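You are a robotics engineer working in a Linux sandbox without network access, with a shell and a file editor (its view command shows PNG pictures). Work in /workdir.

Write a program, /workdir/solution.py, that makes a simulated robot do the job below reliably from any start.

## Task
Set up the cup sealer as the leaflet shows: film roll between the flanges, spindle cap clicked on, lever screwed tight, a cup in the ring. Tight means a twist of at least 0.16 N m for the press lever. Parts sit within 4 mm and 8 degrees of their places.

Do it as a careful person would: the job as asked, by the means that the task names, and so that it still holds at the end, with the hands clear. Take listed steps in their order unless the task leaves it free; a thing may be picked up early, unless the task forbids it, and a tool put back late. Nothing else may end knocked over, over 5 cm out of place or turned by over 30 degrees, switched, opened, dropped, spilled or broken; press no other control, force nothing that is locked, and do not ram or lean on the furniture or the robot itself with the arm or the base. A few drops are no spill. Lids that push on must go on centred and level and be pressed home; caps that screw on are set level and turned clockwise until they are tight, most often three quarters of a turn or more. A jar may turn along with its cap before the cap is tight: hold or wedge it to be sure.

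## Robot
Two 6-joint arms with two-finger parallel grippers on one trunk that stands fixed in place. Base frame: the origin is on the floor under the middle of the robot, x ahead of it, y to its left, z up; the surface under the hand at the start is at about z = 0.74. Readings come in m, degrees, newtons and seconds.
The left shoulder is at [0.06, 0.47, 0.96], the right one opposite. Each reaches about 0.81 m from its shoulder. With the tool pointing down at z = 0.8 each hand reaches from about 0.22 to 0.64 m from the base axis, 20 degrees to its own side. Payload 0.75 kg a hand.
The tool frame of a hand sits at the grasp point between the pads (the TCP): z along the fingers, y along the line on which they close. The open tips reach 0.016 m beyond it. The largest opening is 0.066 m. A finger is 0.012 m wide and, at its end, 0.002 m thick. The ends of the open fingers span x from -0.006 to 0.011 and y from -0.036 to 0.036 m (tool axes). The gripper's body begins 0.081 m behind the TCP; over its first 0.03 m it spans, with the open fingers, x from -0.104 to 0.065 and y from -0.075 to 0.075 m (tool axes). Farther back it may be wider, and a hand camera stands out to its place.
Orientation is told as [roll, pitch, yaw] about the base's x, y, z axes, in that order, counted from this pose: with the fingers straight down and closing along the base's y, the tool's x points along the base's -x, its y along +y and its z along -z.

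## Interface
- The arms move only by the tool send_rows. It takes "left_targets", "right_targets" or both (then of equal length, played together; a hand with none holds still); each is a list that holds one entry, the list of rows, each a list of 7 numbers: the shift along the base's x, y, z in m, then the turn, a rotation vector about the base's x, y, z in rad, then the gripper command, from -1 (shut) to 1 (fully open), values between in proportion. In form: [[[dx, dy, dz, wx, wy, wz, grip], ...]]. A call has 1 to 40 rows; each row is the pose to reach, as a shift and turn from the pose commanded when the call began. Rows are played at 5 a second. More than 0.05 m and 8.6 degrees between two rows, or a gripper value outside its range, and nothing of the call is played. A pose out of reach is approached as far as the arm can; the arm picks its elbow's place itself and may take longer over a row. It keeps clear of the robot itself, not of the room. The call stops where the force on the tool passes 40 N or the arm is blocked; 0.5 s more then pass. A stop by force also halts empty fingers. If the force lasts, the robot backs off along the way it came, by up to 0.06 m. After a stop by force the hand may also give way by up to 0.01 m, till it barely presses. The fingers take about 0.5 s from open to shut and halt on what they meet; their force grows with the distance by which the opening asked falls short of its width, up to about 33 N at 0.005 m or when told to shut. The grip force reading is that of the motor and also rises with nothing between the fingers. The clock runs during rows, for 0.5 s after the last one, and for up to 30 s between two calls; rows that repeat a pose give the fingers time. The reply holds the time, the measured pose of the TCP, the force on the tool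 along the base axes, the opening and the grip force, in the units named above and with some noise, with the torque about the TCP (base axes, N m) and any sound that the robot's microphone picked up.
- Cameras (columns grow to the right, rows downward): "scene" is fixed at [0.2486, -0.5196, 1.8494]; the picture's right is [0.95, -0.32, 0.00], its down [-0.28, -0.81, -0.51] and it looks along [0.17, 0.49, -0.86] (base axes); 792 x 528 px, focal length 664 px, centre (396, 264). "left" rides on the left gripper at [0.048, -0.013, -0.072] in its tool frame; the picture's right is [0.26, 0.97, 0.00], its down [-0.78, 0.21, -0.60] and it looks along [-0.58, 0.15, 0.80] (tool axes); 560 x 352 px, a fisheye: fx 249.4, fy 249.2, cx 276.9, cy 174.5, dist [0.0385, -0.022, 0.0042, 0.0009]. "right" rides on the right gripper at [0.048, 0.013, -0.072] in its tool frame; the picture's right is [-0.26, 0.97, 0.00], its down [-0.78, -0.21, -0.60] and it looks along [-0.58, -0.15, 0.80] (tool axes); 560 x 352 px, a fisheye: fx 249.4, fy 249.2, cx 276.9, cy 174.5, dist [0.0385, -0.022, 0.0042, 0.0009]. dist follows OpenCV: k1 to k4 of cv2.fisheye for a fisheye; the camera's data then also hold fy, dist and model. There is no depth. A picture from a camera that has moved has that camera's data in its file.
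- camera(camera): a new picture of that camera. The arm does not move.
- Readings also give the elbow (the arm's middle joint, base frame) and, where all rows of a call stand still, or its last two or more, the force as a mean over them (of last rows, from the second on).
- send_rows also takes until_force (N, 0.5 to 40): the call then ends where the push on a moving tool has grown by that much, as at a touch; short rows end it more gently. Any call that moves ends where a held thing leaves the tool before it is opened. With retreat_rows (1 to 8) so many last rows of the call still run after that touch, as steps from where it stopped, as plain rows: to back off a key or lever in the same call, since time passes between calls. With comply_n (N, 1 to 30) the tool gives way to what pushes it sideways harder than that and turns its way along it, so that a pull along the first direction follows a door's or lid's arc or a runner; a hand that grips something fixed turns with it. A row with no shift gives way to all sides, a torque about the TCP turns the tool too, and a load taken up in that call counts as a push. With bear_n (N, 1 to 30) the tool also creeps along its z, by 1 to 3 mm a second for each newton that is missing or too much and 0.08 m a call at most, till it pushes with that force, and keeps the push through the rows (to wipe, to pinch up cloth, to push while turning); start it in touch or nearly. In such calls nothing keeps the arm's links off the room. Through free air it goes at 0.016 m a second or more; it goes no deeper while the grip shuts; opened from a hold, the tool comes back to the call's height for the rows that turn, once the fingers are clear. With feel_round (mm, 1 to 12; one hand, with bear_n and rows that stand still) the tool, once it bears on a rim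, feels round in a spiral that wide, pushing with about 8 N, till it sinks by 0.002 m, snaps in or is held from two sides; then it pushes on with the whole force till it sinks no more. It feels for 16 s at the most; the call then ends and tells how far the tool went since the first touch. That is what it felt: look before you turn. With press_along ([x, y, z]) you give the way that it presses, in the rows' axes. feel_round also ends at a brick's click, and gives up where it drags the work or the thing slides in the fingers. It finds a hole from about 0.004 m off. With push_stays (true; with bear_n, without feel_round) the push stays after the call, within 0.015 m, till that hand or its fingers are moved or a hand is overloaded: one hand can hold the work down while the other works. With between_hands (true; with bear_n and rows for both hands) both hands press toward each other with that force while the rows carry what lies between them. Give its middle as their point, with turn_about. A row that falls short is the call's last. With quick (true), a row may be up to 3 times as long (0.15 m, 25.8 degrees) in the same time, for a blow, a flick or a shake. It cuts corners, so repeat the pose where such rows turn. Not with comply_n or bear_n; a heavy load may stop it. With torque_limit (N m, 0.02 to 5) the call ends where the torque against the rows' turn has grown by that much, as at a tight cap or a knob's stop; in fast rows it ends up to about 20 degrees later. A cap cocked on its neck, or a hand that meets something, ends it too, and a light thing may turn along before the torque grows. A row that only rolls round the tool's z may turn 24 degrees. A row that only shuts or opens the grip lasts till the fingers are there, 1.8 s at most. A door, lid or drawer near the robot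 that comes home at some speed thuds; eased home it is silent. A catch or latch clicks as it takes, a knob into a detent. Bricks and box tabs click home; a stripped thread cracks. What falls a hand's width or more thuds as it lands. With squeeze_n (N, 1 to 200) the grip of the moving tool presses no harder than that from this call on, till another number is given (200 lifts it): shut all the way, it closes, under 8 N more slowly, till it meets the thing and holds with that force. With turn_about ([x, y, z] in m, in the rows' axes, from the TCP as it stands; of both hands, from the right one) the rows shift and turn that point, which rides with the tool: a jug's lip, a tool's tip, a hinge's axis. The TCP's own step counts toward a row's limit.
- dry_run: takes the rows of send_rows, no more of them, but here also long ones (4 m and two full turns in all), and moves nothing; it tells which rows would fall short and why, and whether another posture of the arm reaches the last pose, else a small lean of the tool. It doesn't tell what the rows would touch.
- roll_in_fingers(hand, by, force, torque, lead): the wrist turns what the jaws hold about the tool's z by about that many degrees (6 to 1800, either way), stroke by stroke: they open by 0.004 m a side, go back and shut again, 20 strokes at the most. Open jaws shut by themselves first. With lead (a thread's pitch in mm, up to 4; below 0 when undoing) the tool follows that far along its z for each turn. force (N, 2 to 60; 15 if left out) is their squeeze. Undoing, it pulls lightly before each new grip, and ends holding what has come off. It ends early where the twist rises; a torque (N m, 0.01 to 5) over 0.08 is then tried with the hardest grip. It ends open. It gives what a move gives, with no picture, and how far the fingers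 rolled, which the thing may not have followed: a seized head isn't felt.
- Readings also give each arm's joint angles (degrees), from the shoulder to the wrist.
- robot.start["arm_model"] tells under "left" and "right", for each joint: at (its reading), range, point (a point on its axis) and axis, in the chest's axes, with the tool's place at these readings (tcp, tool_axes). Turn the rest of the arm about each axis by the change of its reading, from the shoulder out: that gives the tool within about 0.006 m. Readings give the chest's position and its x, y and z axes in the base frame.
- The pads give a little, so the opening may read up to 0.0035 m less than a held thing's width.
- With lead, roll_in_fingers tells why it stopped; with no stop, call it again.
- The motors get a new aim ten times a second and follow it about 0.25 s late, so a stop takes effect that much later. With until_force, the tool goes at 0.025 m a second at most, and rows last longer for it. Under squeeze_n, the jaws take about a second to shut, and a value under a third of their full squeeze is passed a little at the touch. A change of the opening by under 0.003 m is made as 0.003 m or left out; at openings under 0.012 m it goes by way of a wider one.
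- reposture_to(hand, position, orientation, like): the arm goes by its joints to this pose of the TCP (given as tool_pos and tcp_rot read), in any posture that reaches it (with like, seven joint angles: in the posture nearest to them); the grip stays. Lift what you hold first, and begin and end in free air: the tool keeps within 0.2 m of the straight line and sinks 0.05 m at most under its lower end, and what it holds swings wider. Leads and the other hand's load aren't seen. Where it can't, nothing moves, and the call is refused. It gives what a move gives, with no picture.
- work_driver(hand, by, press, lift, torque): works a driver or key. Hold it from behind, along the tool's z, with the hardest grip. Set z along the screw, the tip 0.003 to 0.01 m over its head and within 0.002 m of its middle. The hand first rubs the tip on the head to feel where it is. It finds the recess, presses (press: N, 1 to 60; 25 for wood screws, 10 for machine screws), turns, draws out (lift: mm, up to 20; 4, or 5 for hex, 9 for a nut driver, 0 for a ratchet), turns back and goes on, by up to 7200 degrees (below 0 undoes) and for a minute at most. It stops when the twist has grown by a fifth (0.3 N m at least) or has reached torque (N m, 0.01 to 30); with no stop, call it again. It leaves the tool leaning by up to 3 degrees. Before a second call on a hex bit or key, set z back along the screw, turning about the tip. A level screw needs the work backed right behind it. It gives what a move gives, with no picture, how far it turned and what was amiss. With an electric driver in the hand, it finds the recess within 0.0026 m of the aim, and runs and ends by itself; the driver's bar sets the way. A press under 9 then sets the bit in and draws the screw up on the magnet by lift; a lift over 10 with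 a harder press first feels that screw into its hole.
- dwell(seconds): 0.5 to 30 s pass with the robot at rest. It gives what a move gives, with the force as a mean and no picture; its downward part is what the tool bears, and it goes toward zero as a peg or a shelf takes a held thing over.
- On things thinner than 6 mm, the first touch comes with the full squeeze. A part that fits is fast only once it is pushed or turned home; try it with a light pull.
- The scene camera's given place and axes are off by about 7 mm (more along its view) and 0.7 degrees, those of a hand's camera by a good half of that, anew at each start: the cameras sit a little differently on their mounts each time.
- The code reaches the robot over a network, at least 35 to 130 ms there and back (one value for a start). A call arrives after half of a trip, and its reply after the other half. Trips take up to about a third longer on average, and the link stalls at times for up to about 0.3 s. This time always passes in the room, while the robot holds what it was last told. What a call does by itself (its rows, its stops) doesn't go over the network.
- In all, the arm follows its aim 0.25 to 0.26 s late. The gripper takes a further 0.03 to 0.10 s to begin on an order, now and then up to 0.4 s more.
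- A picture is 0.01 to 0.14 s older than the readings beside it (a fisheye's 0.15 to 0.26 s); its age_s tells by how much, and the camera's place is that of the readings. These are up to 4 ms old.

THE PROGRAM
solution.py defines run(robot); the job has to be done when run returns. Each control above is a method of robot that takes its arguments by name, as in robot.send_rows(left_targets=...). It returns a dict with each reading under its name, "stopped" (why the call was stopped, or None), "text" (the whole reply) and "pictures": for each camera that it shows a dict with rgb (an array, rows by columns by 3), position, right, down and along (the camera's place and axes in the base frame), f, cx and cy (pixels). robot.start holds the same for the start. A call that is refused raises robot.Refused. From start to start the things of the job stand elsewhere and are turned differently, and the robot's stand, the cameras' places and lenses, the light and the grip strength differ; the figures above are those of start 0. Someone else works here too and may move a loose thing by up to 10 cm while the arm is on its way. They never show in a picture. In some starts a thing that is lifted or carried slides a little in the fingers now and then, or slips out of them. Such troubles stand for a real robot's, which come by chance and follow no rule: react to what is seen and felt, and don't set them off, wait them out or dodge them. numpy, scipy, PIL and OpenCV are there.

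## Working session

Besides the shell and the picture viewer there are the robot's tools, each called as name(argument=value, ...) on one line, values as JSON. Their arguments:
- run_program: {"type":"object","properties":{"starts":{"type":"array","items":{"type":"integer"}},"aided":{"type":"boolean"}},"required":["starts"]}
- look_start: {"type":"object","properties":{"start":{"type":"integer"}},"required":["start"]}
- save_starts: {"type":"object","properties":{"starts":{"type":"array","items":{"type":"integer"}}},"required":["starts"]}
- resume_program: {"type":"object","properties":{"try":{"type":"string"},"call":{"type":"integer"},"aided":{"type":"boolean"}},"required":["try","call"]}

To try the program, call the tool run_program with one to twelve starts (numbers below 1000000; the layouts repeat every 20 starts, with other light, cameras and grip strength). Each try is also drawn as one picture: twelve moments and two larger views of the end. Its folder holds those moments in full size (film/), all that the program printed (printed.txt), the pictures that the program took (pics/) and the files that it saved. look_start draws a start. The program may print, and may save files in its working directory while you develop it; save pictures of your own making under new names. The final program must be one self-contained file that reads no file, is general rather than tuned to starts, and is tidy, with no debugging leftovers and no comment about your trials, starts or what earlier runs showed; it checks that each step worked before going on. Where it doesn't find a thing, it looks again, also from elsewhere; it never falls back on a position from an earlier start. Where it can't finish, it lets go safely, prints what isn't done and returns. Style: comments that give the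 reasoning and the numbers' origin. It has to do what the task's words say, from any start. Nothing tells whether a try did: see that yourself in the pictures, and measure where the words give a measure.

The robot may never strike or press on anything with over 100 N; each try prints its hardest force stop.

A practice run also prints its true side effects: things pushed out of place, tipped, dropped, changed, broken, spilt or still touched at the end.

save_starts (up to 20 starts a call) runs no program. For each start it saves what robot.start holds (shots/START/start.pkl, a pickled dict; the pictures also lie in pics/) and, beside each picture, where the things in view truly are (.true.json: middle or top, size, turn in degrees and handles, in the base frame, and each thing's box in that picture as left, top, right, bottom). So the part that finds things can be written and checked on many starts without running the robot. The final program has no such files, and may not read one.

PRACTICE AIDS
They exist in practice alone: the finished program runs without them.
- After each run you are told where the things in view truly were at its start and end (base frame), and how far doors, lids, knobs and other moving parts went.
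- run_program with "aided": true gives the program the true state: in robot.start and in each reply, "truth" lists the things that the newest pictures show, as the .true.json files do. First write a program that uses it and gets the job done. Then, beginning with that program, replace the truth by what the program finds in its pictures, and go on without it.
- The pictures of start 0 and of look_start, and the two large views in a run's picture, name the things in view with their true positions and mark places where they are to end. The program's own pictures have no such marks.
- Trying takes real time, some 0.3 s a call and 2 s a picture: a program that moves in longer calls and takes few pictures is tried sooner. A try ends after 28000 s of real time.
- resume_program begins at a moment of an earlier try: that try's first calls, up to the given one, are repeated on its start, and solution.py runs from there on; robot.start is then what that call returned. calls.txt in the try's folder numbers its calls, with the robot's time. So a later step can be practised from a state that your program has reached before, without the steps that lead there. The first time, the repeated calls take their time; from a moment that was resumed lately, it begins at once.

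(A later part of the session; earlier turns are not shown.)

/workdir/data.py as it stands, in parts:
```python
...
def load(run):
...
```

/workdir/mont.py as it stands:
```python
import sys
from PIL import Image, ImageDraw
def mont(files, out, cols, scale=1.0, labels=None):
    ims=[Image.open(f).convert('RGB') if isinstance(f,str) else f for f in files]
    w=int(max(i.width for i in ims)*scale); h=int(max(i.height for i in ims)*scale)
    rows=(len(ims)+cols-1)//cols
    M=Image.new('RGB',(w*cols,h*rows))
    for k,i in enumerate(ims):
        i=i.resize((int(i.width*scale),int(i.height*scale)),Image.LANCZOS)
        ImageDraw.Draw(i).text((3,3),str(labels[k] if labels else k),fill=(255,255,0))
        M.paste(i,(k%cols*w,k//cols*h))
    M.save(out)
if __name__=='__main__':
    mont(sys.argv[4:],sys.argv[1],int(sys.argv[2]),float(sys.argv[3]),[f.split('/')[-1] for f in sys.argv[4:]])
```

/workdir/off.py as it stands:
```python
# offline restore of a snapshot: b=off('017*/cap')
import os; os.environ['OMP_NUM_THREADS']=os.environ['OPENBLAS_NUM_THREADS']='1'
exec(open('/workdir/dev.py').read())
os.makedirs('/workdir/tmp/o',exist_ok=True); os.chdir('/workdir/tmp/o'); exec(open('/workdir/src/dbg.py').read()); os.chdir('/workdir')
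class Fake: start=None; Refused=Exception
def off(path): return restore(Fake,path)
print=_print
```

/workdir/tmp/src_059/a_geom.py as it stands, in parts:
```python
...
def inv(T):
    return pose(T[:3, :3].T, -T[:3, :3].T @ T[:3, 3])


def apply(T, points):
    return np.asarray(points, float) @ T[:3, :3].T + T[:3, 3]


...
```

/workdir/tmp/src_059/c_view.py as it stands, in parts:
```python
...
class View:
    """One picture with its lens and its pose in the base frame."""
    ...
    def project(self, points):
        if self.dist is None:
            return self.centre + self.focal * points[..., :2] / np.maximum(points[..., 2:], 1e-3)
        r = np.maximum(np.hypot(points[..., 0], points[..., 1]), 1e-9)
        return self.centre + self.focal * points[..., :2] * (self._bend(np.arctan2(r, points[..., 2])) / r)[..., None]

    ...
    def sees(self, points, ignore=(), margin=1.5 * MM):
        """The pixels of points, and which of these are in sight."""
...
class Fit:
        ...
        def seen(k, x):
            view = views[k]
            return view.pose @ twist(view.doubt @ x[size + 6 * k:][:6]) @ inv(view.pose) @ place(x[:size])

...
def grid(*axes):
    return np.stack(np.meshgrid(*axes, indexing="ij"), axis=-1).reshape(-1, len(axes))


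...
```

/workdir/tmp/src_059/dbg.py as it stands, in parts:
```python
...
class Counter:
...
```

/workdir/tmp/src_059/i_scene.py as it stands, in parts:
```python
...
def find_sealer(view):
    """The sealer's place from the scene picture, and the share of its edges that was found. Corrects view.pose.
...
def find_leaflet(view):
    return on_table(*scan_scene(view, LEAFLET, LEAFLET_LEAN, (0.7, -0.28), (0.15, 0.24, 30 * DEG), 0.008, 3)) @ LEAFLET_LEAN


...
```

```bash
cd /workdir && cat src/e_models.py src/j_parts.py
```

```text
# ---------------------------------------------------------------- the things, measured in pictures (mm)

TABLE = 0.74

# The sealer's frame: origin under the middle of its base, x to its back, y to its left.
SEALER_RISE = 1.7  # of that origin over the table
SPINDLE_X, SPINDLE_Z, SPINDLE_TIP, SPINDLE_ROOT, SPINDLE_R = 129.8, 312.6, -107.4, 79.2, 11.7
HOLE_X, TRAY_TOP = -112.9, 135.0
BOSS_X, BOSS_TOP, BODY_TOP = 43.5, 265.1, 241.7
LOW_FORK, TOP_FORK = (-40.0, 157.4), (-4.4, 265.0)  # x and z of the floor of the slot
RAIL_FRONT, RAIL_BACK = -159.6, -62.4


def sealer_shape():
    s = Shape(4.0).box((-174, 174), (-109.5, 109.5), (0, 12.5), "base")
    front, back, inner, outer, top, face, brow = -29.6, 162.8, 79.2, 84.3, BODY_TOP, -14.3, 189.0
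    s.box((face, back), (-outer, outer), (brow, top), edges=False)
    s.box((66, back), (-outer, outer), (12.5, top), edges=False)
    s.line((face, -inner, brow), (face, inner, brow), (face, inner, top), (face, -inner, top), (face, -inner, brow),
           tag="body").line((back, -outer, top), (back, outer, top), tag="body")
    for side in (-1, 1):
        ys = (side * inner, side * outer)
        s.circle((-160, side * 97.4, 13.5), 3.8, tag="base").circle((160, side * 97.4, 13.5), 3.8, tag="base")
        s.box((front, back), ys, (12.5, top), edges=False)
        s.line(*[(x, ys[1], z) for x, z in ((front, 12.5), (back, 12.5), (back, top), (front, top), (front, 12.5))],
               tag="body")
        s.line(*[(x, ys[0], z) for x, z in ((66, 12.5), (front, 12.5), (front, top), (face, top))], tag="body")
        s.box((-104.2, front), ys, (119.9, TRAY_TOP), "guide")
        for (x, floor), foot in ((LOW_FORK, TRAY_TOP), (TOP_FORK, top)):
            s.box((x - 10.2, x + 10.2), ys, (foot, floor), "fork")
            for prong in (-1, 1):
                s.box((x + prong * 4.8, x + prong * 10.2), ys, (floor, floor + 15.2), "fork")
        s.box((RAIL_FRONT, RAIL_BACK), (side * 52.2, side * 55.2), (12.5, 17.8), "rail")
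    s.box((RAIL_BACK, RAIL_BACK + 3), (-55.2, 55.2), (12.5, 17.8), "rail")
    s.box((101.2, 159.1), (inner, outer), (top, 341.3), "plate")
    s.tube((SPINDLE_TIP, SPINDLE_ROOT), SPINDLE_R, at=(SPINDLE_X, SPINDLE_Z), axis=1, tag="spindle")
    s.tube((top, BOSS_TOP), 13.5, at=(BOSS_X, 0), tag="boss").circle((BOSS_X, 0, BOSS_TOP), 5.3, tag="socket")
    s.box((-178.4, -24.6), (-78.8, 78.8), (128, TRAY_TOP), "tray", bore=(HOLE_X, 0, 51))
    return s.circle((HOLE_X, 0, TRAY_TOP), 51, tag="hole").circle((HOLE_X, 0, 128), 51, tag="hole")


SEALER = sealer_shape()

# The parts. Round ones have their axis along z; upright ones have their origin in the middle of their foot.
FLANGE = Shape(2.0).tube((0, 4), 44.2, 13.2).tube((4, 20), 18.5, 13.2, rims=(1,)).circle((0, 0, 4), 18.5)
ROLL = Shape(2.5).tube((-65, 65), 28.8, 13)
CAP = Shape(1.5).tube((0, 26.4), 18.4).circle((0, 0, 26.4), 12.2, tag="mouth")
ROLLER = Shape(2.0).tube((-77, 77), 7.6).tube((-91, 91), 3.4)
WINDER = Shape(2.0).tube((-77, 77), 7.9).tube((-91, 91), 3.7).tube((-108.5, -90.5), 14.6)
RING = Shape(2.5).tube((8, 20), 56, 45, rims=(1,)).circle((0, 0, 8), 56).tube((0, 8), 49.5, 45, rims=(0,))
LEVER = (Shape(2.0).tube((0, 15), 4.6, rims=(0,)).tube((15, 126), 7.7, rims=(0,))
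         .tube((126, 132), (10, 14.7), rims=(0,)).tube((132, 194), 14.7, rims=()).tube((194, 200), (14.7, 10), rims=(1,)))
BLOCK = Shape(2.5).box((-35, 35), (-35, 35), (0, 50), bore=(0, 0, 8)).circle((0, 0, 50), 8)


def cup_shape():
    s = Shape(2.5, clear=True).tube((0, 102), (28.3, 45), rims=(0,), solid=False).ring((0, 2), 28.3)
    for low in range(0, 102, 17):
        outer = 28.3 + (45 - 28.3) * (low + 17) / 102
        s.ring((low, low + 17), outer, outer - 3.5)
    return s.ring((102, 104.5), 48, 44).circle((0, 0, 104), 48).circle((0, 0, 104.5), 44)


def pan_shape():
    s = Shape(2.5).box((-46, 46), (-49.5, 49.5), (0, 1.5), edges=False).box((-52.5, -50), (-24.5, 24.5), (0.5, 31.7), "tab")
    for side in (-1, 1):
        s.box((side * 46, side * 44), (-49.5, 49.5), (0, 15), edges=False)
        s.box((-46, 46), (side * 49.5, side * 47.5), (0, 15), edges=False)
        for x, y, z in ((46, 49.2, 15), (43.4, 46.5, 1.8), (46, 49.2, 0)):  # rim, floor and foot, short of the round corners
            s.line((side * x, 4 - y, z), (side * x, y - 4, z)).line((4 - x, side * y, z), (x - 4, side * y, z))
    return s


CUP, PAN = cup_shape(), pan_shape()


# The leaflet is an A3 sheet that leans back by 30 degrees; its frame's z runs up the sheet from the middle of its foot.
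LEAFLET = Shape(8.0).box((0, 0.5), (-211, 211), (0, 298))
LEAFLET_LEAN = pose(rot_y(30 * DEG))

# The table and the robot's platform with the two arms' feet, in the base frame.
FURNITURE = (Shape().box((190, 1500), (-1500, 1500), (600, TABLE / MM), edges=False)
             .box((-250, 180), (-595, 595), (790, 838), edges=False))
for _y in (-470, 470):
    FURNITURE.tube((838, 865), 105, at=(60, _y), rims=()).tube((865, 1010), 65, at=(60, _y), rims=())


TIP = 0.016  # the fingertips reach this far beyond the TCP
FINGER_BALLS = 28  # so many of the hand's balls, the first ones, are those of the fingers


def hand_balls(side, opening):
    """Balls (x, y, z, radius) that enclose the hand. All but those of the fingers include 4 mm to spare."""
    finger = np.array([(1, 1, 13, 2.5), (6, 1, 13, 2.5), (-2, 3.5, 5, 3.5), (8, 3.5, 5, 3.5), (-5, 6, -5, 4.7),
                       (9.5, 6, -5, 4.7), (-7.5, 9.5, -17, 7), (10.5, 9.5, -17, 7), (-10, 13.5, -33, 11),
                       (12, 13.5, -33, 11), (-12, 14.5, -50, 13), (18, 14.5, -50, 13), (-12, 14.5, -68, 13),
                       (14, 14.5, -68, 13)]) + (0, opening * 500, 0, 0)
    rail = [(x, y, -90, 18) for x in (-10, 6) for y in range(-63, 64, 21)]
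    motor = [(0, -12, -117, 30), (0, 12, -117, 30), (0, 0, -150, 36), (0, 0, -200, 46)]
    cameras = [(-82, -6, -112, 29), (-82, 6, -112, 29), (-48, 0, -120, 29),
               (52, 13 * SENSE[side], -80, 18), (40, 13 * SENSE[side], -97, 18)]
    return np.r_[finger, finger * (1, -1, 1, 1), rail, motor, cameras] * MM


def hand_shape(opening):
    """The hand as boxes: what it hides from the other hand's camera, and what the other arm has to keep clear of."""
    s, pad = Shape(), opening * 500
    for xs, ys, zs in (((-7, 12), (0, 6), (0, 16)), ((-14, 16), (0, 15), (-20, 0)), ((-25, 30), (2, 25), (-81, -20))):
        for side in (-1, 1):
            s.box(xs, side * (pad + np.array(ys)), zs, edges=False)
    return (s.box((-24, 20), (-77, 77), (-104, -76), edges=False).box((-107, 0), (-31, 31), (-140, -85), edges=False)
            .box((0, 66), (-28, 28), (-112, -66), edges=False).ring((-245, -100), 42))


LIMB = Shape().ring((-30, 300), 40)  # a forearm or an upper arm


def finger_shape(opening):
    """The three straight edges by which each open finger stands out in its own hand's picture."""
    s = Shape(2.0)
    for side in (-1, 1):
        s.line(*[(x, side * (y + opening * 500), z) for x, y, z in
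                 ((16.9, 20.0, -27.1), (8.5, 0.3, 16.0), (-1.3, -0.2, 14.7), (-22.5, 5.6, -45.1))])
    return s


# Two convex bodies that enclose a finger (x, distance from the pad, z): its point and its root.
FINGER_BODIES = (
    ((8.5, 0, 16), (-1.5, -0.3, 15), (8.5, 1.5, 16), (-1.5, 1.5, 15), (22, 3, -36), (19, 24, -35), (-25, 6, -52),
     (-25, 24, -52)),
    tuple((x, y, z) for x, z in ((19, -33), (28, -38), (30.5, -45), (28, -52), (25, -80), (-25, -80), (-25, -52))
          for y in (4.5, 24.5)))


def finger_mask(view, mount, opening):
    mask = np.zeros(view.usable.shape, np.uint8)
    share = np.linspace(0, 1, 7)[:, None, None, None]
    for side in (-1, 1):
        for body in FINGER_BODIES:
            corners = (np.array(body) + (0, opening * 500, 0)) * (1, side, 1) * MM
            points = apply(inv(mount), (corners[:, None] * share + corners[None] * (1 - share)).reshape(-1, 3))
            pixels = view.project(points[points[:, 2] > 0])
            cv2.fillConvexPoly(mask, cv2.convexHull(np.rint(pixels).astype(np.int32)), 1)
    return cv2.dilate(mask, np.ones((7, 7), np.uint8)) > 0


# ---------------------------------------------------------------- the parts and how they are found

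# Colours as ranges of log green, log red/green and log blue/green, each less that of the table's wood in the
# same camera, which takes out the exposure and the colour cast.
COLOURS = {
    "orange": ((-1.6, 0.35, -1.8), (0.3, 1.0, -0.15)),
    "red": ((-1.8, 0.45, -0.1), (0.0, 1.6, 0.45)),
    "blue": ((-1.3, -0.9, 0.42), (0.3, -0.25, 1.2)),
    "teal": ((-0.5, -0.8, 0.0), (0.8, -0.22, 0.35)),
    "film": ((-0.1, -0.8, 0.05), (1.5, -0.06, 0.35)),
    "grey": ((-0.65, -0.2, 0.09), (1.5, -0.06, 0.36)),
    "black": ((-4.0, -0.28, 0.08), (-0.45, -0.01, 0.5)),
    "brown": ((-0.9, 0.06, -0.45), (0.3, 0.3, -0.06)),
    "wood": ((-1.5, -0.05, -0.45), (0.5, 0.3, 0.08)),
}
BITS = {name: 1 << k for k, name in enumerate(COLOURS)}


def tones(view):
    r, g, b = cv2.split(np.log(cv2.GaussianBlur(view.rgb.astype(np.float32), (0, 0), 0.7) + 6))
    return cv2.merge([g, r - g, b - g])


def wood_tone(views):
    """The table's tone in the views of one camera."""
    points = grid(np.arange(0.27, 0.8, 0.02), np.arange(-0.55, 0.6, 0.02), [TABLE + MM])
    samples = []
    for view in views:
        pixels, seen = view.sees(points, margin=0)
        samples.append(view.lookup(tones(view), pixels[seen]))
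    return np.median(np.concatenate(samples), axis=0)


def colour_bits(view):
    """For each pixel, a bit for each of the colours."""
    if view.colours is None:
        relative = tones(view) - view.wood.astype(np.float32)
        view.colours = sum((cv2.inRange(relative, *COLOURS[name]) > 0) * np.uint16(bit) for name, bit in BITS.items())
    return view.colours


def round_about(radius, z, count=12):
    a = np.arange(count) * 2 * math.pi / count
    return np.c_[radius * np.cos(a), radius * np.sin(a), np.full(count, z)]


def on_axis(low, high, count=10):
    return np.c_[np.zeros((count, 2)), np.linspace(low, high, count)]


def lying(height, rise=0.0):
    """A round part on its side with its z along the table's x, rising by an angle."""
    return pose(rot_y((90 - rise) * DEG), (0, 0, height * MM))


def standing(height=0.0, upside_down=False):
    return pose(rot_x(math.pi * upside_down), (0, 0, height * MM))


class Part:
    """A thing to be found: its shape, where it has which colour, the ways in which it comes lying on the table or on
    its rest, and further ways in which it can lie after a fall."""

    def __init__(self, name, shape, paint, lies, falls=(), rest=None, is_round=True, glints=False):
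        self.name, self.shape, self.lies, self.falls, self.is_round, self.glints = name, shape, lies, list(falls), is_round, glints
        self.paint = {colour: np.array(points, float) * MM for colour, points in paint.items()}
        self.rest = rest  # length, width and height of the wooden rest on which it comes
        self.centre = np.mean(shape.bounds, axis=0)
        self.buttons, self.spread = (), 0.0  # where a fingertip may push it home, and the hand's opening for that
        self.seat = self.entry = self.grips = self.weight = self.fastening = None
        self.flat = 0.0  # of a flat part, the height of the plane that stays where it is if the part lies upside down
        self.ends_alike = self.hollow = self.fastened = self.done = False
        self.troubles = 0
        self.pose = self.origin = self.in_hand = None  # where it is, where it was picked up, and its pose in the tool's frame

    def goes(self, seat, weight, *grips):
        self.seat, self.entry, self.weight, self.grips = seat, self.entry or seat, weight, grips
        return self

    def on_rest(self, T):
        """Whether the part, at this pose, lies at the height of its rest."""
        return self.rest is not None and abs(T[2, 3] - TABLE - self.lies[0][2, 3]) < 5 * MM and abs(T[2, 2]) < 0.3

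    def its_rest(self):
        """The rest under the part as (shape, pose)."""
        length, width, height = self.rest
        return (Shape().box((-length / 2, length / 2), (-width / 2, width / 2), (0, height), edges=False),
                on_table(*self.middle[:2], math.atan2(self.pose[1, 2], self.pose[0, 2])))

    @property
    def middle(self):
        return apply(self.pose, self.centre)

    def spins(self, lie, step):
        """The turns on the table that make a difference to a way of lying."""
        return np.arange(0, 360, 360 if self.is_round and abs(lie[2, 2]) > 0.99 else step) * DEG

    def reversed(self, T):
        return turned(T, math.pi * T[:3, 0], apply(T, self.centre))

    def mouth_evidence(self, views, T):
        """Above 0 if the views show a hollow part's mouth where this pose has it, below 0 if it's at the other end.
        The middle of the mouth has under half of its rim's brightness, that of the closed end about as much."""
        evidence = 0.0
        for view in views:
            for sign, end in ((1, T), (-1, self.reversed(T))):
                face = end @ shift((0, 0, 2 * self.centre[2]))
                middle, rim = (view.lookup(view.rgb, pixels[seen]).mean(1) for radius in (6, 14.5)
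                               for pixels, seen in [view.sees(apply(face, round_about(radius, 0, 24) * MM), (self.name,))])
                if unit(view.pose[:3, 3] - face[:3, 3]) @ face[:3, 2] > 0.5 and min(len(middle), len(rim)) > 12:
                    evidence += sign * np.clip(math.log(0.7 * (np.median(rim) + 2) / (np.median(middle) + 2)), -0.4, 0.4)
        return evidence

    def colour_share(self, views, T):
        """How much of the part's first colour shows where it would be at this pose."""
        colour, points = next(iter(self.paint.items()))
        hits = np.concatenate([view.lookup(colour_bits(view), pixels[seen]) & BITS[colour] > 0
                               for view in views for pixels, seen in [view.sees(apply(T, points), (self.name,))]])
        return (hits.sum() + 0.5) / (len(hits) + 1)

    def fit(self, views, T, shift_doubt, turn_doubt, height_doubt=1.5 * MM, tilt_doubt=1 * DEG):
        """Fit the part about a pose in which it rests on something."""
        middle = shift(apply(T, self.centre))
        spread = np.diag([tilt_doubt, tilt_doubt, turn_doubt, shift_doubt, shift_doubt, height_doubt])
        if self.is_round:
            spread[:3] -= np.outer(T[:3, 2], T[:3, 2]) @ spread[:3]
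        by_hue = self.glints and middle[2, 3] < TABLE + 0.06  # hue tells steel from the wooden table, not from the sealer
        if by_hue and abs(T[2, 2]) < 0.5:  # from afar, the ends of a steel rod hardly show
            spread[3:, 3:] += 5 * MM * np.outer(T[:3, 2], T[:3, 2])
        fit = track([v.hues() for v in views] if by_hue else views, self.shape, middle, spread, inv(middle) @ T, (self.name,))
        fit.colour = self.colour_share(views, fit.pose)
        # True places reach a share of 0.5 to 0.8, and a colour of 0.7 or more unless they are seen edge-on.
        # Steel that mirrors the table loses one side's hue edge.
        fit.believable = fit.support > 30 and fit.share > 0.42 - 0.04 * by_hue and (fit.colour > 0.5 or fit.share > 0.6)
        return fit


class Finder:
    """Searches views for parts. Their colours, laid on level planes and averaged over the views, propose places;
    a fit of the edges decides."""

    STEP, RISE = 0.004, 0.008

    def __init__(self, views, low=(0.2, -0.72), high=(0.9, 0.72)):
        self.views, self.layers = views, {}
        self.xs, self.ys = (np.arange(a, b, self.STEP) for a, b in zip(low, high))
        self.open = [self._open(view) for view in views]

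    @staticmethod
    def _open(view):
        """Where a view shows the table, or what stands on it, rather than the sealer or the leaflet."""
        pixels = grid(np.arange(1, view.height, 4), np.arange(1, view.width, 4))[:, ::-1]
        rays = view.rays(pixels) @ view.pose[:3, :3].T
        points = view.pose[:3, 3] + rays * ((TABLE + MM - view.pose[2, 3]) / np.minimum(rays[:, 2:], -0.05))
        loose = [name for name in view.blockers if name not in ("sealer", "leaflet", "furniture")]
        seen = view.sees(points, loose, 0)[1] & (rays[:, 2] < -0.05)
        seen = cv2.erode(seen.reshape(-1, len(range(1, view.width, 4))).astype(np.uint8), np.ones((3, 3), np.uint8))
        return cv2.resize(seen, (view.width, view.height), interpolation=cv2.INTER_NEAREST) > 0

    def layer(self, level, colour):
        """For each point of a level plane, the share of the views that show this colour there."""
        if level not in self.layers:
            points = grid(self.xs, self.ys, [TABLE + level * self.RISE]).reshape(len(self.xs), -1, 3)
            votes, total = np.zeros((len(BITS), *points.shape[:2]), np.float32), 0.3
            for view, is_open in zip(self.views, self.open):
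                local = apply(inv(view.pose), points).astype(np.float32)
                pixels = view.project(local)
                weight = cv2.remap(is_open.view(np.uint8), pixels, None, cv2.INTER_NEAREST) * (local[..., 2] > 0)
                weight = weight * (0.35 / np.linalg.norm(local, axis=2))  # near views count more
                bits, total = cv2.remap(colour_bits(view), pixels, None, cv2.INTER_NEAREST), total + weight
                for vote, bit in zip(votes, BITS.values()):
                    vote += weight * (bits & bit > 0)
            self.layers[level] = dict(zip(BITS, (255 * votes / total).astype(np.uint8)))
        return np.pad(self.layers[level][colour] / np.float32(255), 60)

    def proposals(self, part, lies, count):
        """The poses at which the part's colours are there and end where the part ends, the best first."""
        found, size, layer = [], (len(self.xs), len(self.ys)), functools.cache(self.layer)
        for lie in lies:
            terms, plane = [], grid(*[np.arange(-0.22, 0.22, 0.005)] * 2, [0])
            gap = np.min([part.shape.distance(apply(inv(lie), plane + (0, 0, z))) for z in np.arange(0, 0.21, 0.008)], axis=0)
            rim = plane[(gap > 0.007) & (gap < 0.012)]
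            for (colour, points), weight in zip(part.paint.items(), (1,) if len(part.paint) == 1 else (0.7, 0.3)):
                points = apply(lie, points)
                halo = rim[cKDTree(points[:, :2]).query(rim[:, :2])[0] < 0.05] + (0, 0, points[:, 2].mean())
                halo = halo[::len(halo) // 24 + 1]
                terms += [(colour, points, weight / len(points)), (colour, halo, -0.5 * weight / len(halo)),
                          ("wood", halo, 0.3 * weight / len(halo))]
            spins = part.spins(lie, 6)
            scores = np.zeros((len(spins), *size), np.float32)
            for score, spin in zip(scores, spins):
                for colour, points, weight in terms:
                    for x, y, z in points @ rot_z(spin).T:
                        i, j = 60 + int(round(x / self.STEP)), 60 + int(round(y / self.STEP))
                        score += weight * layer(round(z / self.RISE), colour)[i:i + size[0], j:j + size[1]]
            for _ in range(count):
                k, i, j = np.unravel_index(scores.argmax(), scores.shape)
                found.append((float(scores[k, i, j]), on_table(self.xs[i], self.ys[j], spins[k]) @ lie))
                similar = np.abs(wrap(spins - spins[k])) < 35 * DEG
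                scores[similar, max(i - 5, 0):i + 6, max(j - 5, 0):j + 6] = -1
        return sorted(found, key=lambda item: -item[0])[:count + 2 * len(lies)]

    def best_views(self, part, T, count=4):
        sizes = [Outline(view, part.shape, T, (part.name,)).weights.sum() for view in self.views]
        return [self.views[k] for k in np.argsort(sizes)[::-1][:count]]

    def find(self, part, others, fallen):
        """The best fit of the part that doesn't lie inside one of the other parts, or None."""
        fits = []
        for score, T in self.proposals(part, part.lies + part.falls * fallen, 10):
            if score > max([0.3] + [(0.7 if fallen else 0.8) * fit.score for fit in fits]):
                fit = part.fit(self.best_views(part, T), T, 4 * MM, 4 * DEG, 2 * MM, (4 if fallen else 1.5) * DEG)
                # From above, heights are hard to tell; a part that has never been lifted likely lies as it came.
                likely = part.origin is None and any(abs(T[2, 3] - TABLE - lie[2, 3]) < MM for lie in part.lies)
                fit.score, fit.rating = score, fit.share + 0.3 * fit.colour + 0.3 * score + 0.1 * likely
                points = apply(fit.pose, np.concatenate(list(part.paint.values())))
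                apart_from_others = all(np.mean(o.shape.distance(apply(inv(o.pose), points)) < 3 * MM) < 0.3 for o in others)
                if fit.believable and fit.colour > 0.5 and apart_from_others:
                    fits.append(fit)
        return max(fits, key=lambda f: f.rating, default=None)
```

```bash
cd /workdir; ls runs/059_start313/pics | head -20
```

```text
000_left.json
000_left.png
000_right.json
000_right.png
000_scene.json
000_scene.png
001_scene.json
001_scene.png
002_right.json
002_right.png
003_left.json
003_left.png
009_right.json
009_right.png
012_right.json
012_right.png
015_right.json
015_right.png
018_right.json
018_right.png
```

View /workdir/start0/pics/000_scene.png

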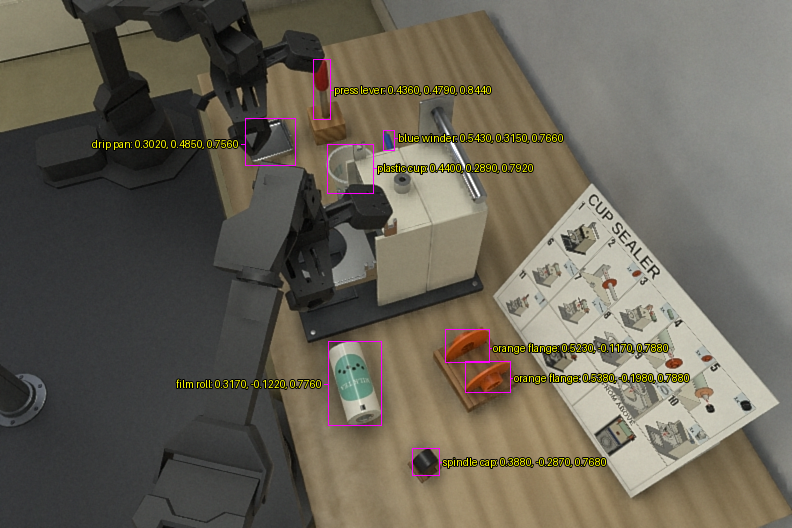

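```bash
cd /workdir; ls tmp | grep -i -E "leaf|lf" | head; ls runs | head -8
```

```text
002_start1
003_start0
004_start0
005_start0
006_start0
006_start1
007_start8
008_start0
```

```bash
cd /workdir && cat > tmp/leaf.py <<'E'
exec(open('/workdir/off.py').read())
import glob
b=off('059_start320/inner_flange'); T=b.room.things['leaflet'][1]
best=[]
for f in glob.glob('/workdir/runs/059_start320/pics/*_right.json')+glob.glob('/workdir/runs/004_start0/pics/*_right.json'):
    j=json.load(open(f)); 
    try: v=View(dict(j,rgb=np.array(Image.open(f[:-4]+'png'))))
    except Exception as e: print(e,j); break
    P=grid([0],np.linspace(.211,-.211,40),np.linspace(.298,0,30)); px,seen=v.sees(apply(T,P))
    area=cv2.contourArea(cv2.convexHull(px[seen].astype(np.float32))) if seen.sum()>10 else 0
    best.append((area*(seen.mean()>.7),f,v))
best.sort(key=lambda x:-x[0]); ims=[]
for a,f,v in best[:2]:
    print(a,f)
    Z,Y=np.meshgrid(np.linspace(.31,-.01,640),np.linspace(.225,-.225,900),indexing='ij')
    px=v.project(apply(inv(v.pose)@T,np.stack([0*Y,Y,Z],-1))).astype(np.float32)
    ims.append(cv2.remap(v.rgb,px,None,cv2.INTER_CUBIC))
Image.fromarray(np.concatenate(ims,1)).save('tmp/v.png')
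E
python3 tmp/leaf.py
```

```text
60909.13662001019 /workdir/runs/059_start320/pics/075_right.json
56285.38665316179 /workdir/runs/059_start320/pics/025_right.json
```

View /workdir/tmp/v.png

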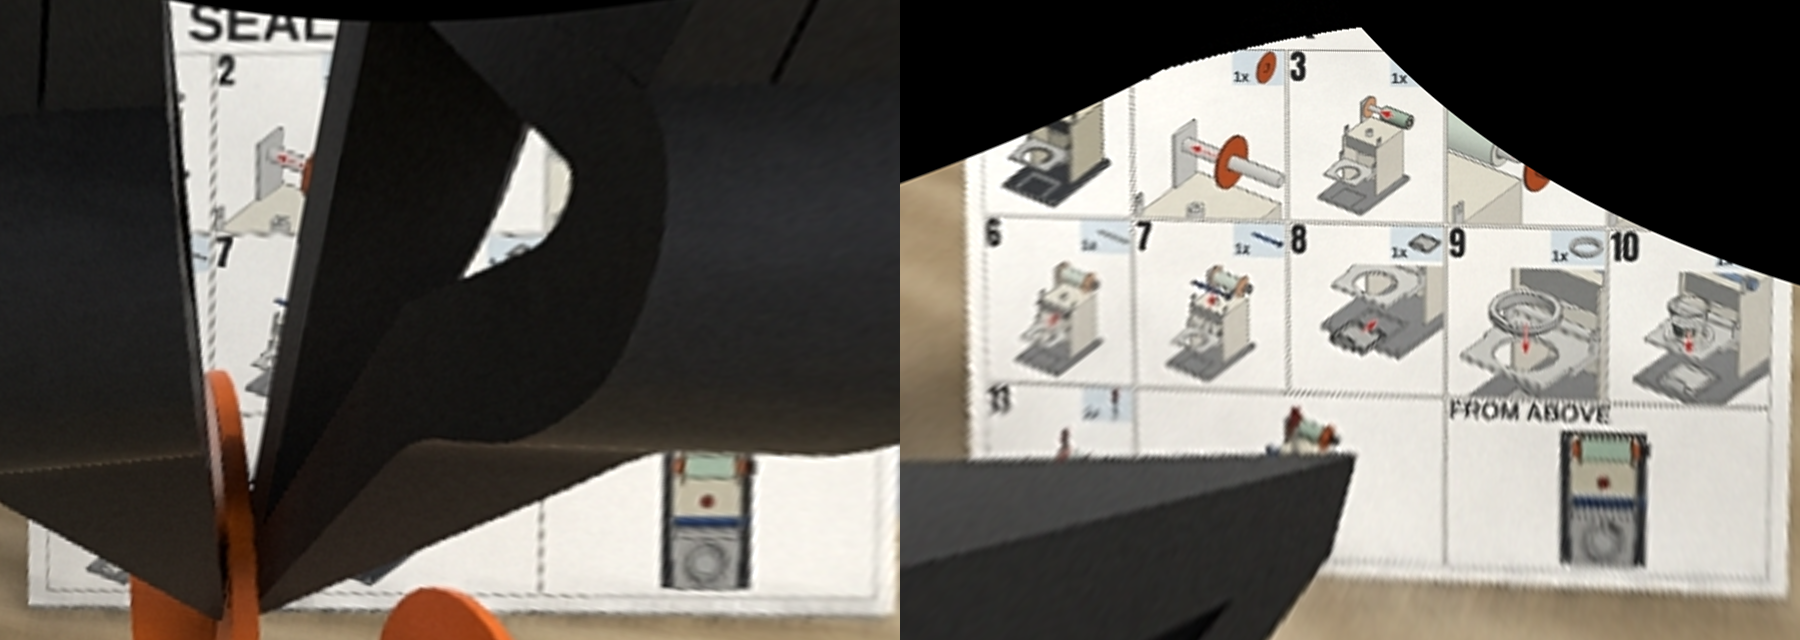

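```bash
cd /workdir && cat > tmp/leaf2.py <<'E'
exec(open('/workdir/dev.py').read())
ims=[]
for s in range(20):
    st=pickle.load(open(f'shots/{s}/start.pkl','rb')); v=View(st['pictures']['scene']); find_sealer(v); T=find_leaflet(v)
    Z,Y=np.meshgrid(np.linspace(.31,-.01,280),np.linspace(.225,-.225,390),indexing='ij')
    px=v.project(apply(inv(v.pose)@T,np.stack([0*Y,Y,Z],-1))).astype(np.float32)
    ims.append(cv2.remap(v.rgb,px,None,cv2.INTER_CUBIC))
Image.fromarray(np.concatenate([np.concatenate(ims[i:i+5],1) for i in range(0,20,5)])).save('tmp/v.png')
E
python3 tmp/leaf2.py
```

```text
(no output)
```

View /workdir/tmp/v.png

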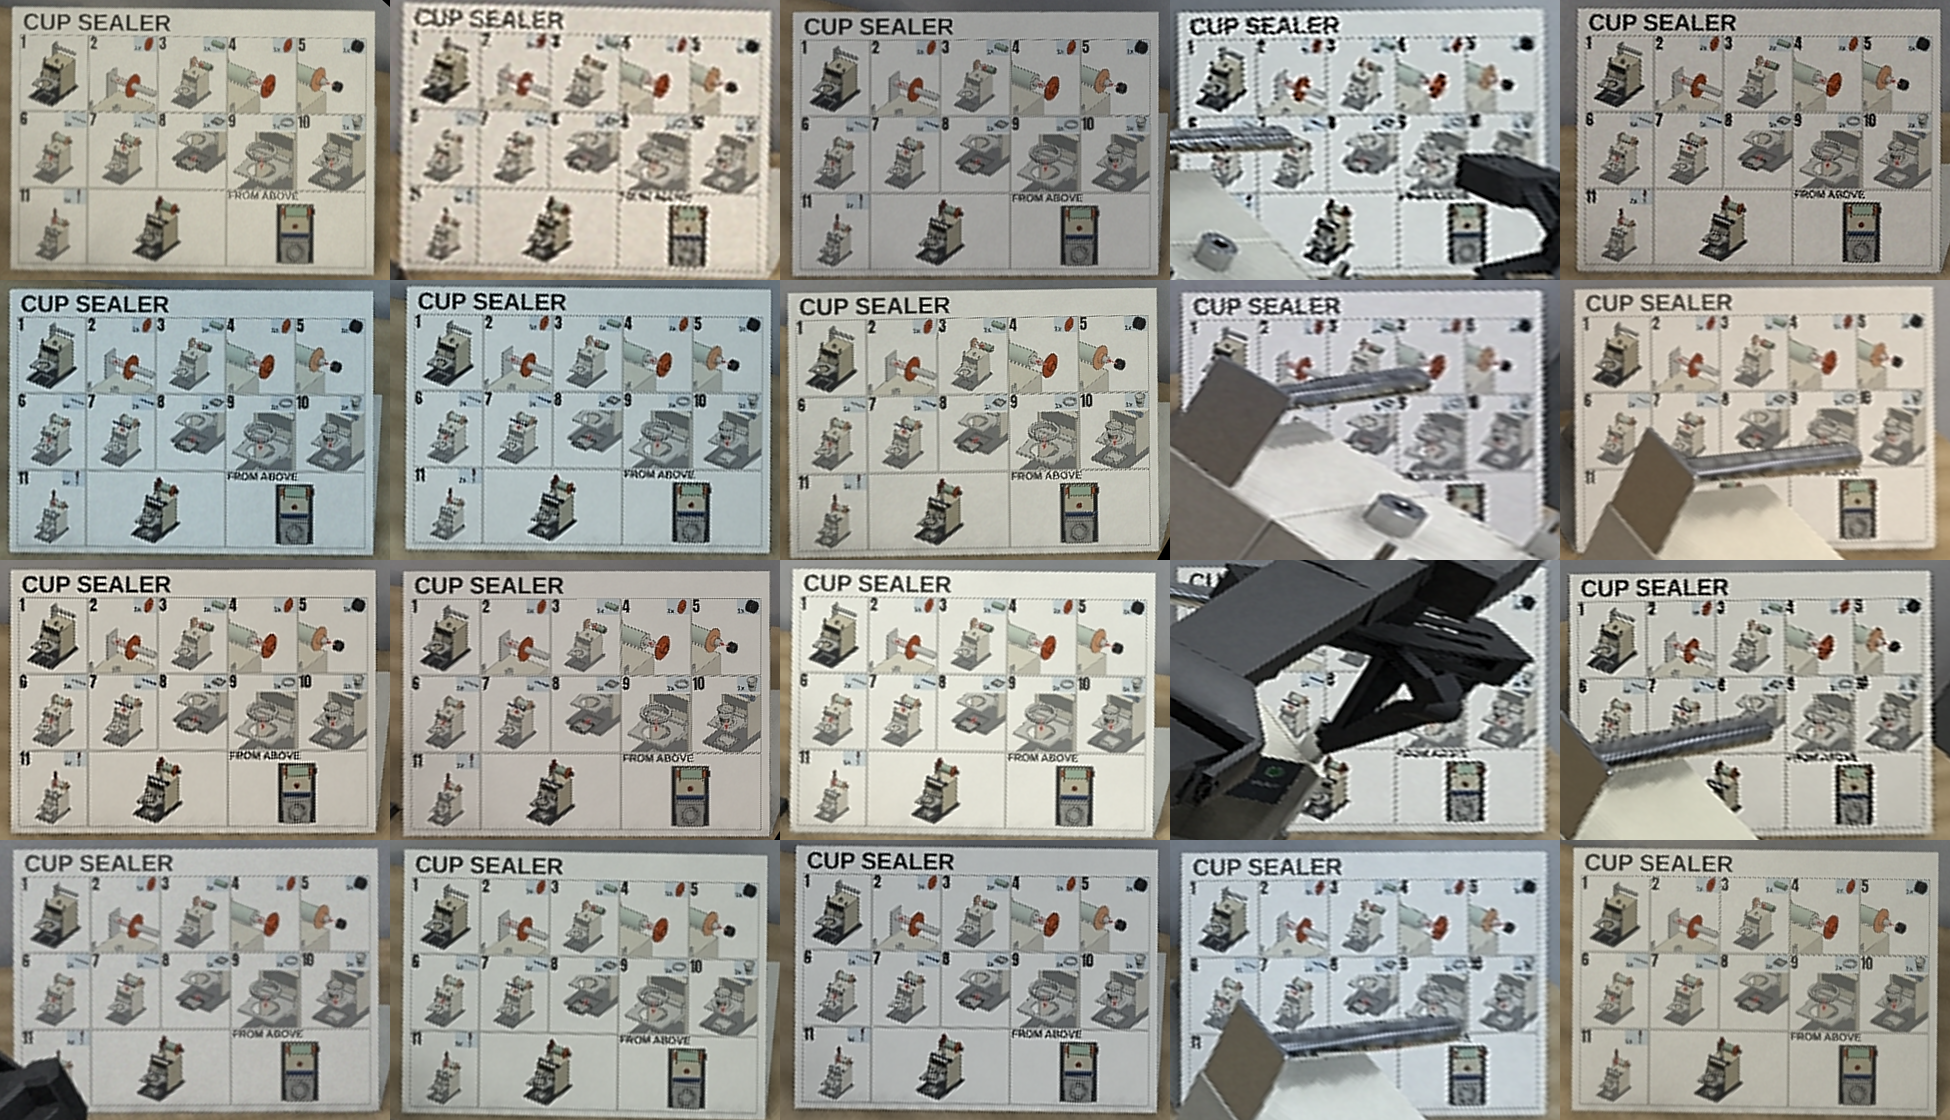

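```bash
cd /workdir && (python3 -m pyflakes solution.py; python3 -m pycodestyle --max-line-length=140 solution.py) 2>&1 | head -30; awk '{ if (length($0)>140) print FILENAME": "FNR": "length($0) }' solution.py; python3 - <<'E'
import ast,re,collections
src=open('/workdir/solution.py').read(); t=ast.parse(src)
names=collections.Counter(re.findall(r'[A-Za-z_][A-Za-z_0-9]*',re.sub(r'#.*','',src)))
for n in ast.walk(t):
    if isinstance(n,(ast.FunctionDef,ast.ClassDef)) and names[n.name]<2: print('unused def',n.name)
    if isinstance(n,ast.Name) and isinstance(n.ctx,ast.Store) and names[n.id]<2: print('unused var',n.id,n.lineno)
loads=collections.Counter(n.attr for n in ast.walk(t) if isinstance(n,ast.Attribute) and isinstance(n.ctx,ast.Load))
for n in ast.walk(t):
    if isinstance(n,ast.Attribute) and isinstance(n.ctx,ast.Store) and not loads[n.attr]: print('unused attr',n.attr,n.lineno)
for f in ast.walk(t):
    if isinstance(f,ast.FunctionDef):
        used={n.id for n in ast.walk(f) if isinstance(n,ast.Name) and isinstance(n.ctx,ast.Load)}
        for a in f.args.args:
            if a.arg not in used and a.arg!='self': print('unused arg',f.name,a.arg)
        for n in ast.walk(f):
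            if isinstance(n,ast.Name) and isinstance(n.ctx,ast.Store) and n.id not in used and n.id!='_': print('unused local',f.name,n.id)
L=src.split('\n')
for i,l in enumerate(L):
    if l.startswith('# -----'):
        k=0
        while L[i-1-k]=='' : k+=1
        print(i,k,l[-40:])
import collections
print(collections.Counter(len(l)//10*10 for l in L if len(l)>=110))
E
grep -n "tag\b\|tags\|owners\|\.index\b" solution.py | wc -l; grep -n "owners\|\.tags\|\.index\b" solution.py
```

```text
python3.13: No module named pyflakes
python3.13: No module named pycodestyle
solution.py: 1633: 146
solution.py: 1790: 143
solution.py: 1806: 143
solution.py: 2202: 141
solution.py: 2367: 144
unused var RANGES 556
unused local layer vote
unused local layer vote
unused local proposals score
unused local proposals score
unused local put attempt
11 1 ------------------------------- geometry
114 2 ---------------------------- edge models
275 2 -------------- pictures and edge fitting
549 0 ------------------------- arm kinematics
631 2 -- the things, measured in pictures (mm)
777 2 -------------------------- keeping clear
888 2 -------------- where the hands truly are
968 2 -------------------------- moving a hand
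1293 2 --------------------- finding the sealer
1333 2 ------- the parts and how they are found
1553 0 w each part is held and where it belongs
1690 2 ------------------------ choosing a grip
1921 2 -------------------------------- looking
2148 2 --------- picking, placing and fastening
Counter({110: 164, 120: 78, 130: 21, 140: 5})
35
122:        self.tags = []
124:        self.lengths, self.owners = np.zeros(0), np.zeros(0, int)
128:        if tag not in self.tags:
129:            self.tags.append(tag)
130:        return self.tags.index(tag)
140:        self.owners = np.r_[self.owners, np.full(n, self._tag(tag))]
188:        parts = [(self.points, self.tangents, self.lengths, self.owners)]
392:        points, tangents, lengths, owners = shape.edges(eye)
398:        self.index, self.points, self.pixels, self.owners = k, points[k], pixels[k], owners[k]
2035:        for other in self.parts[self.parts.index(part) + 1:]:
2491:        for part in self.parts[self.parts.index(cap) * cap.done:]:  # the cap keeps all that is behind it
```

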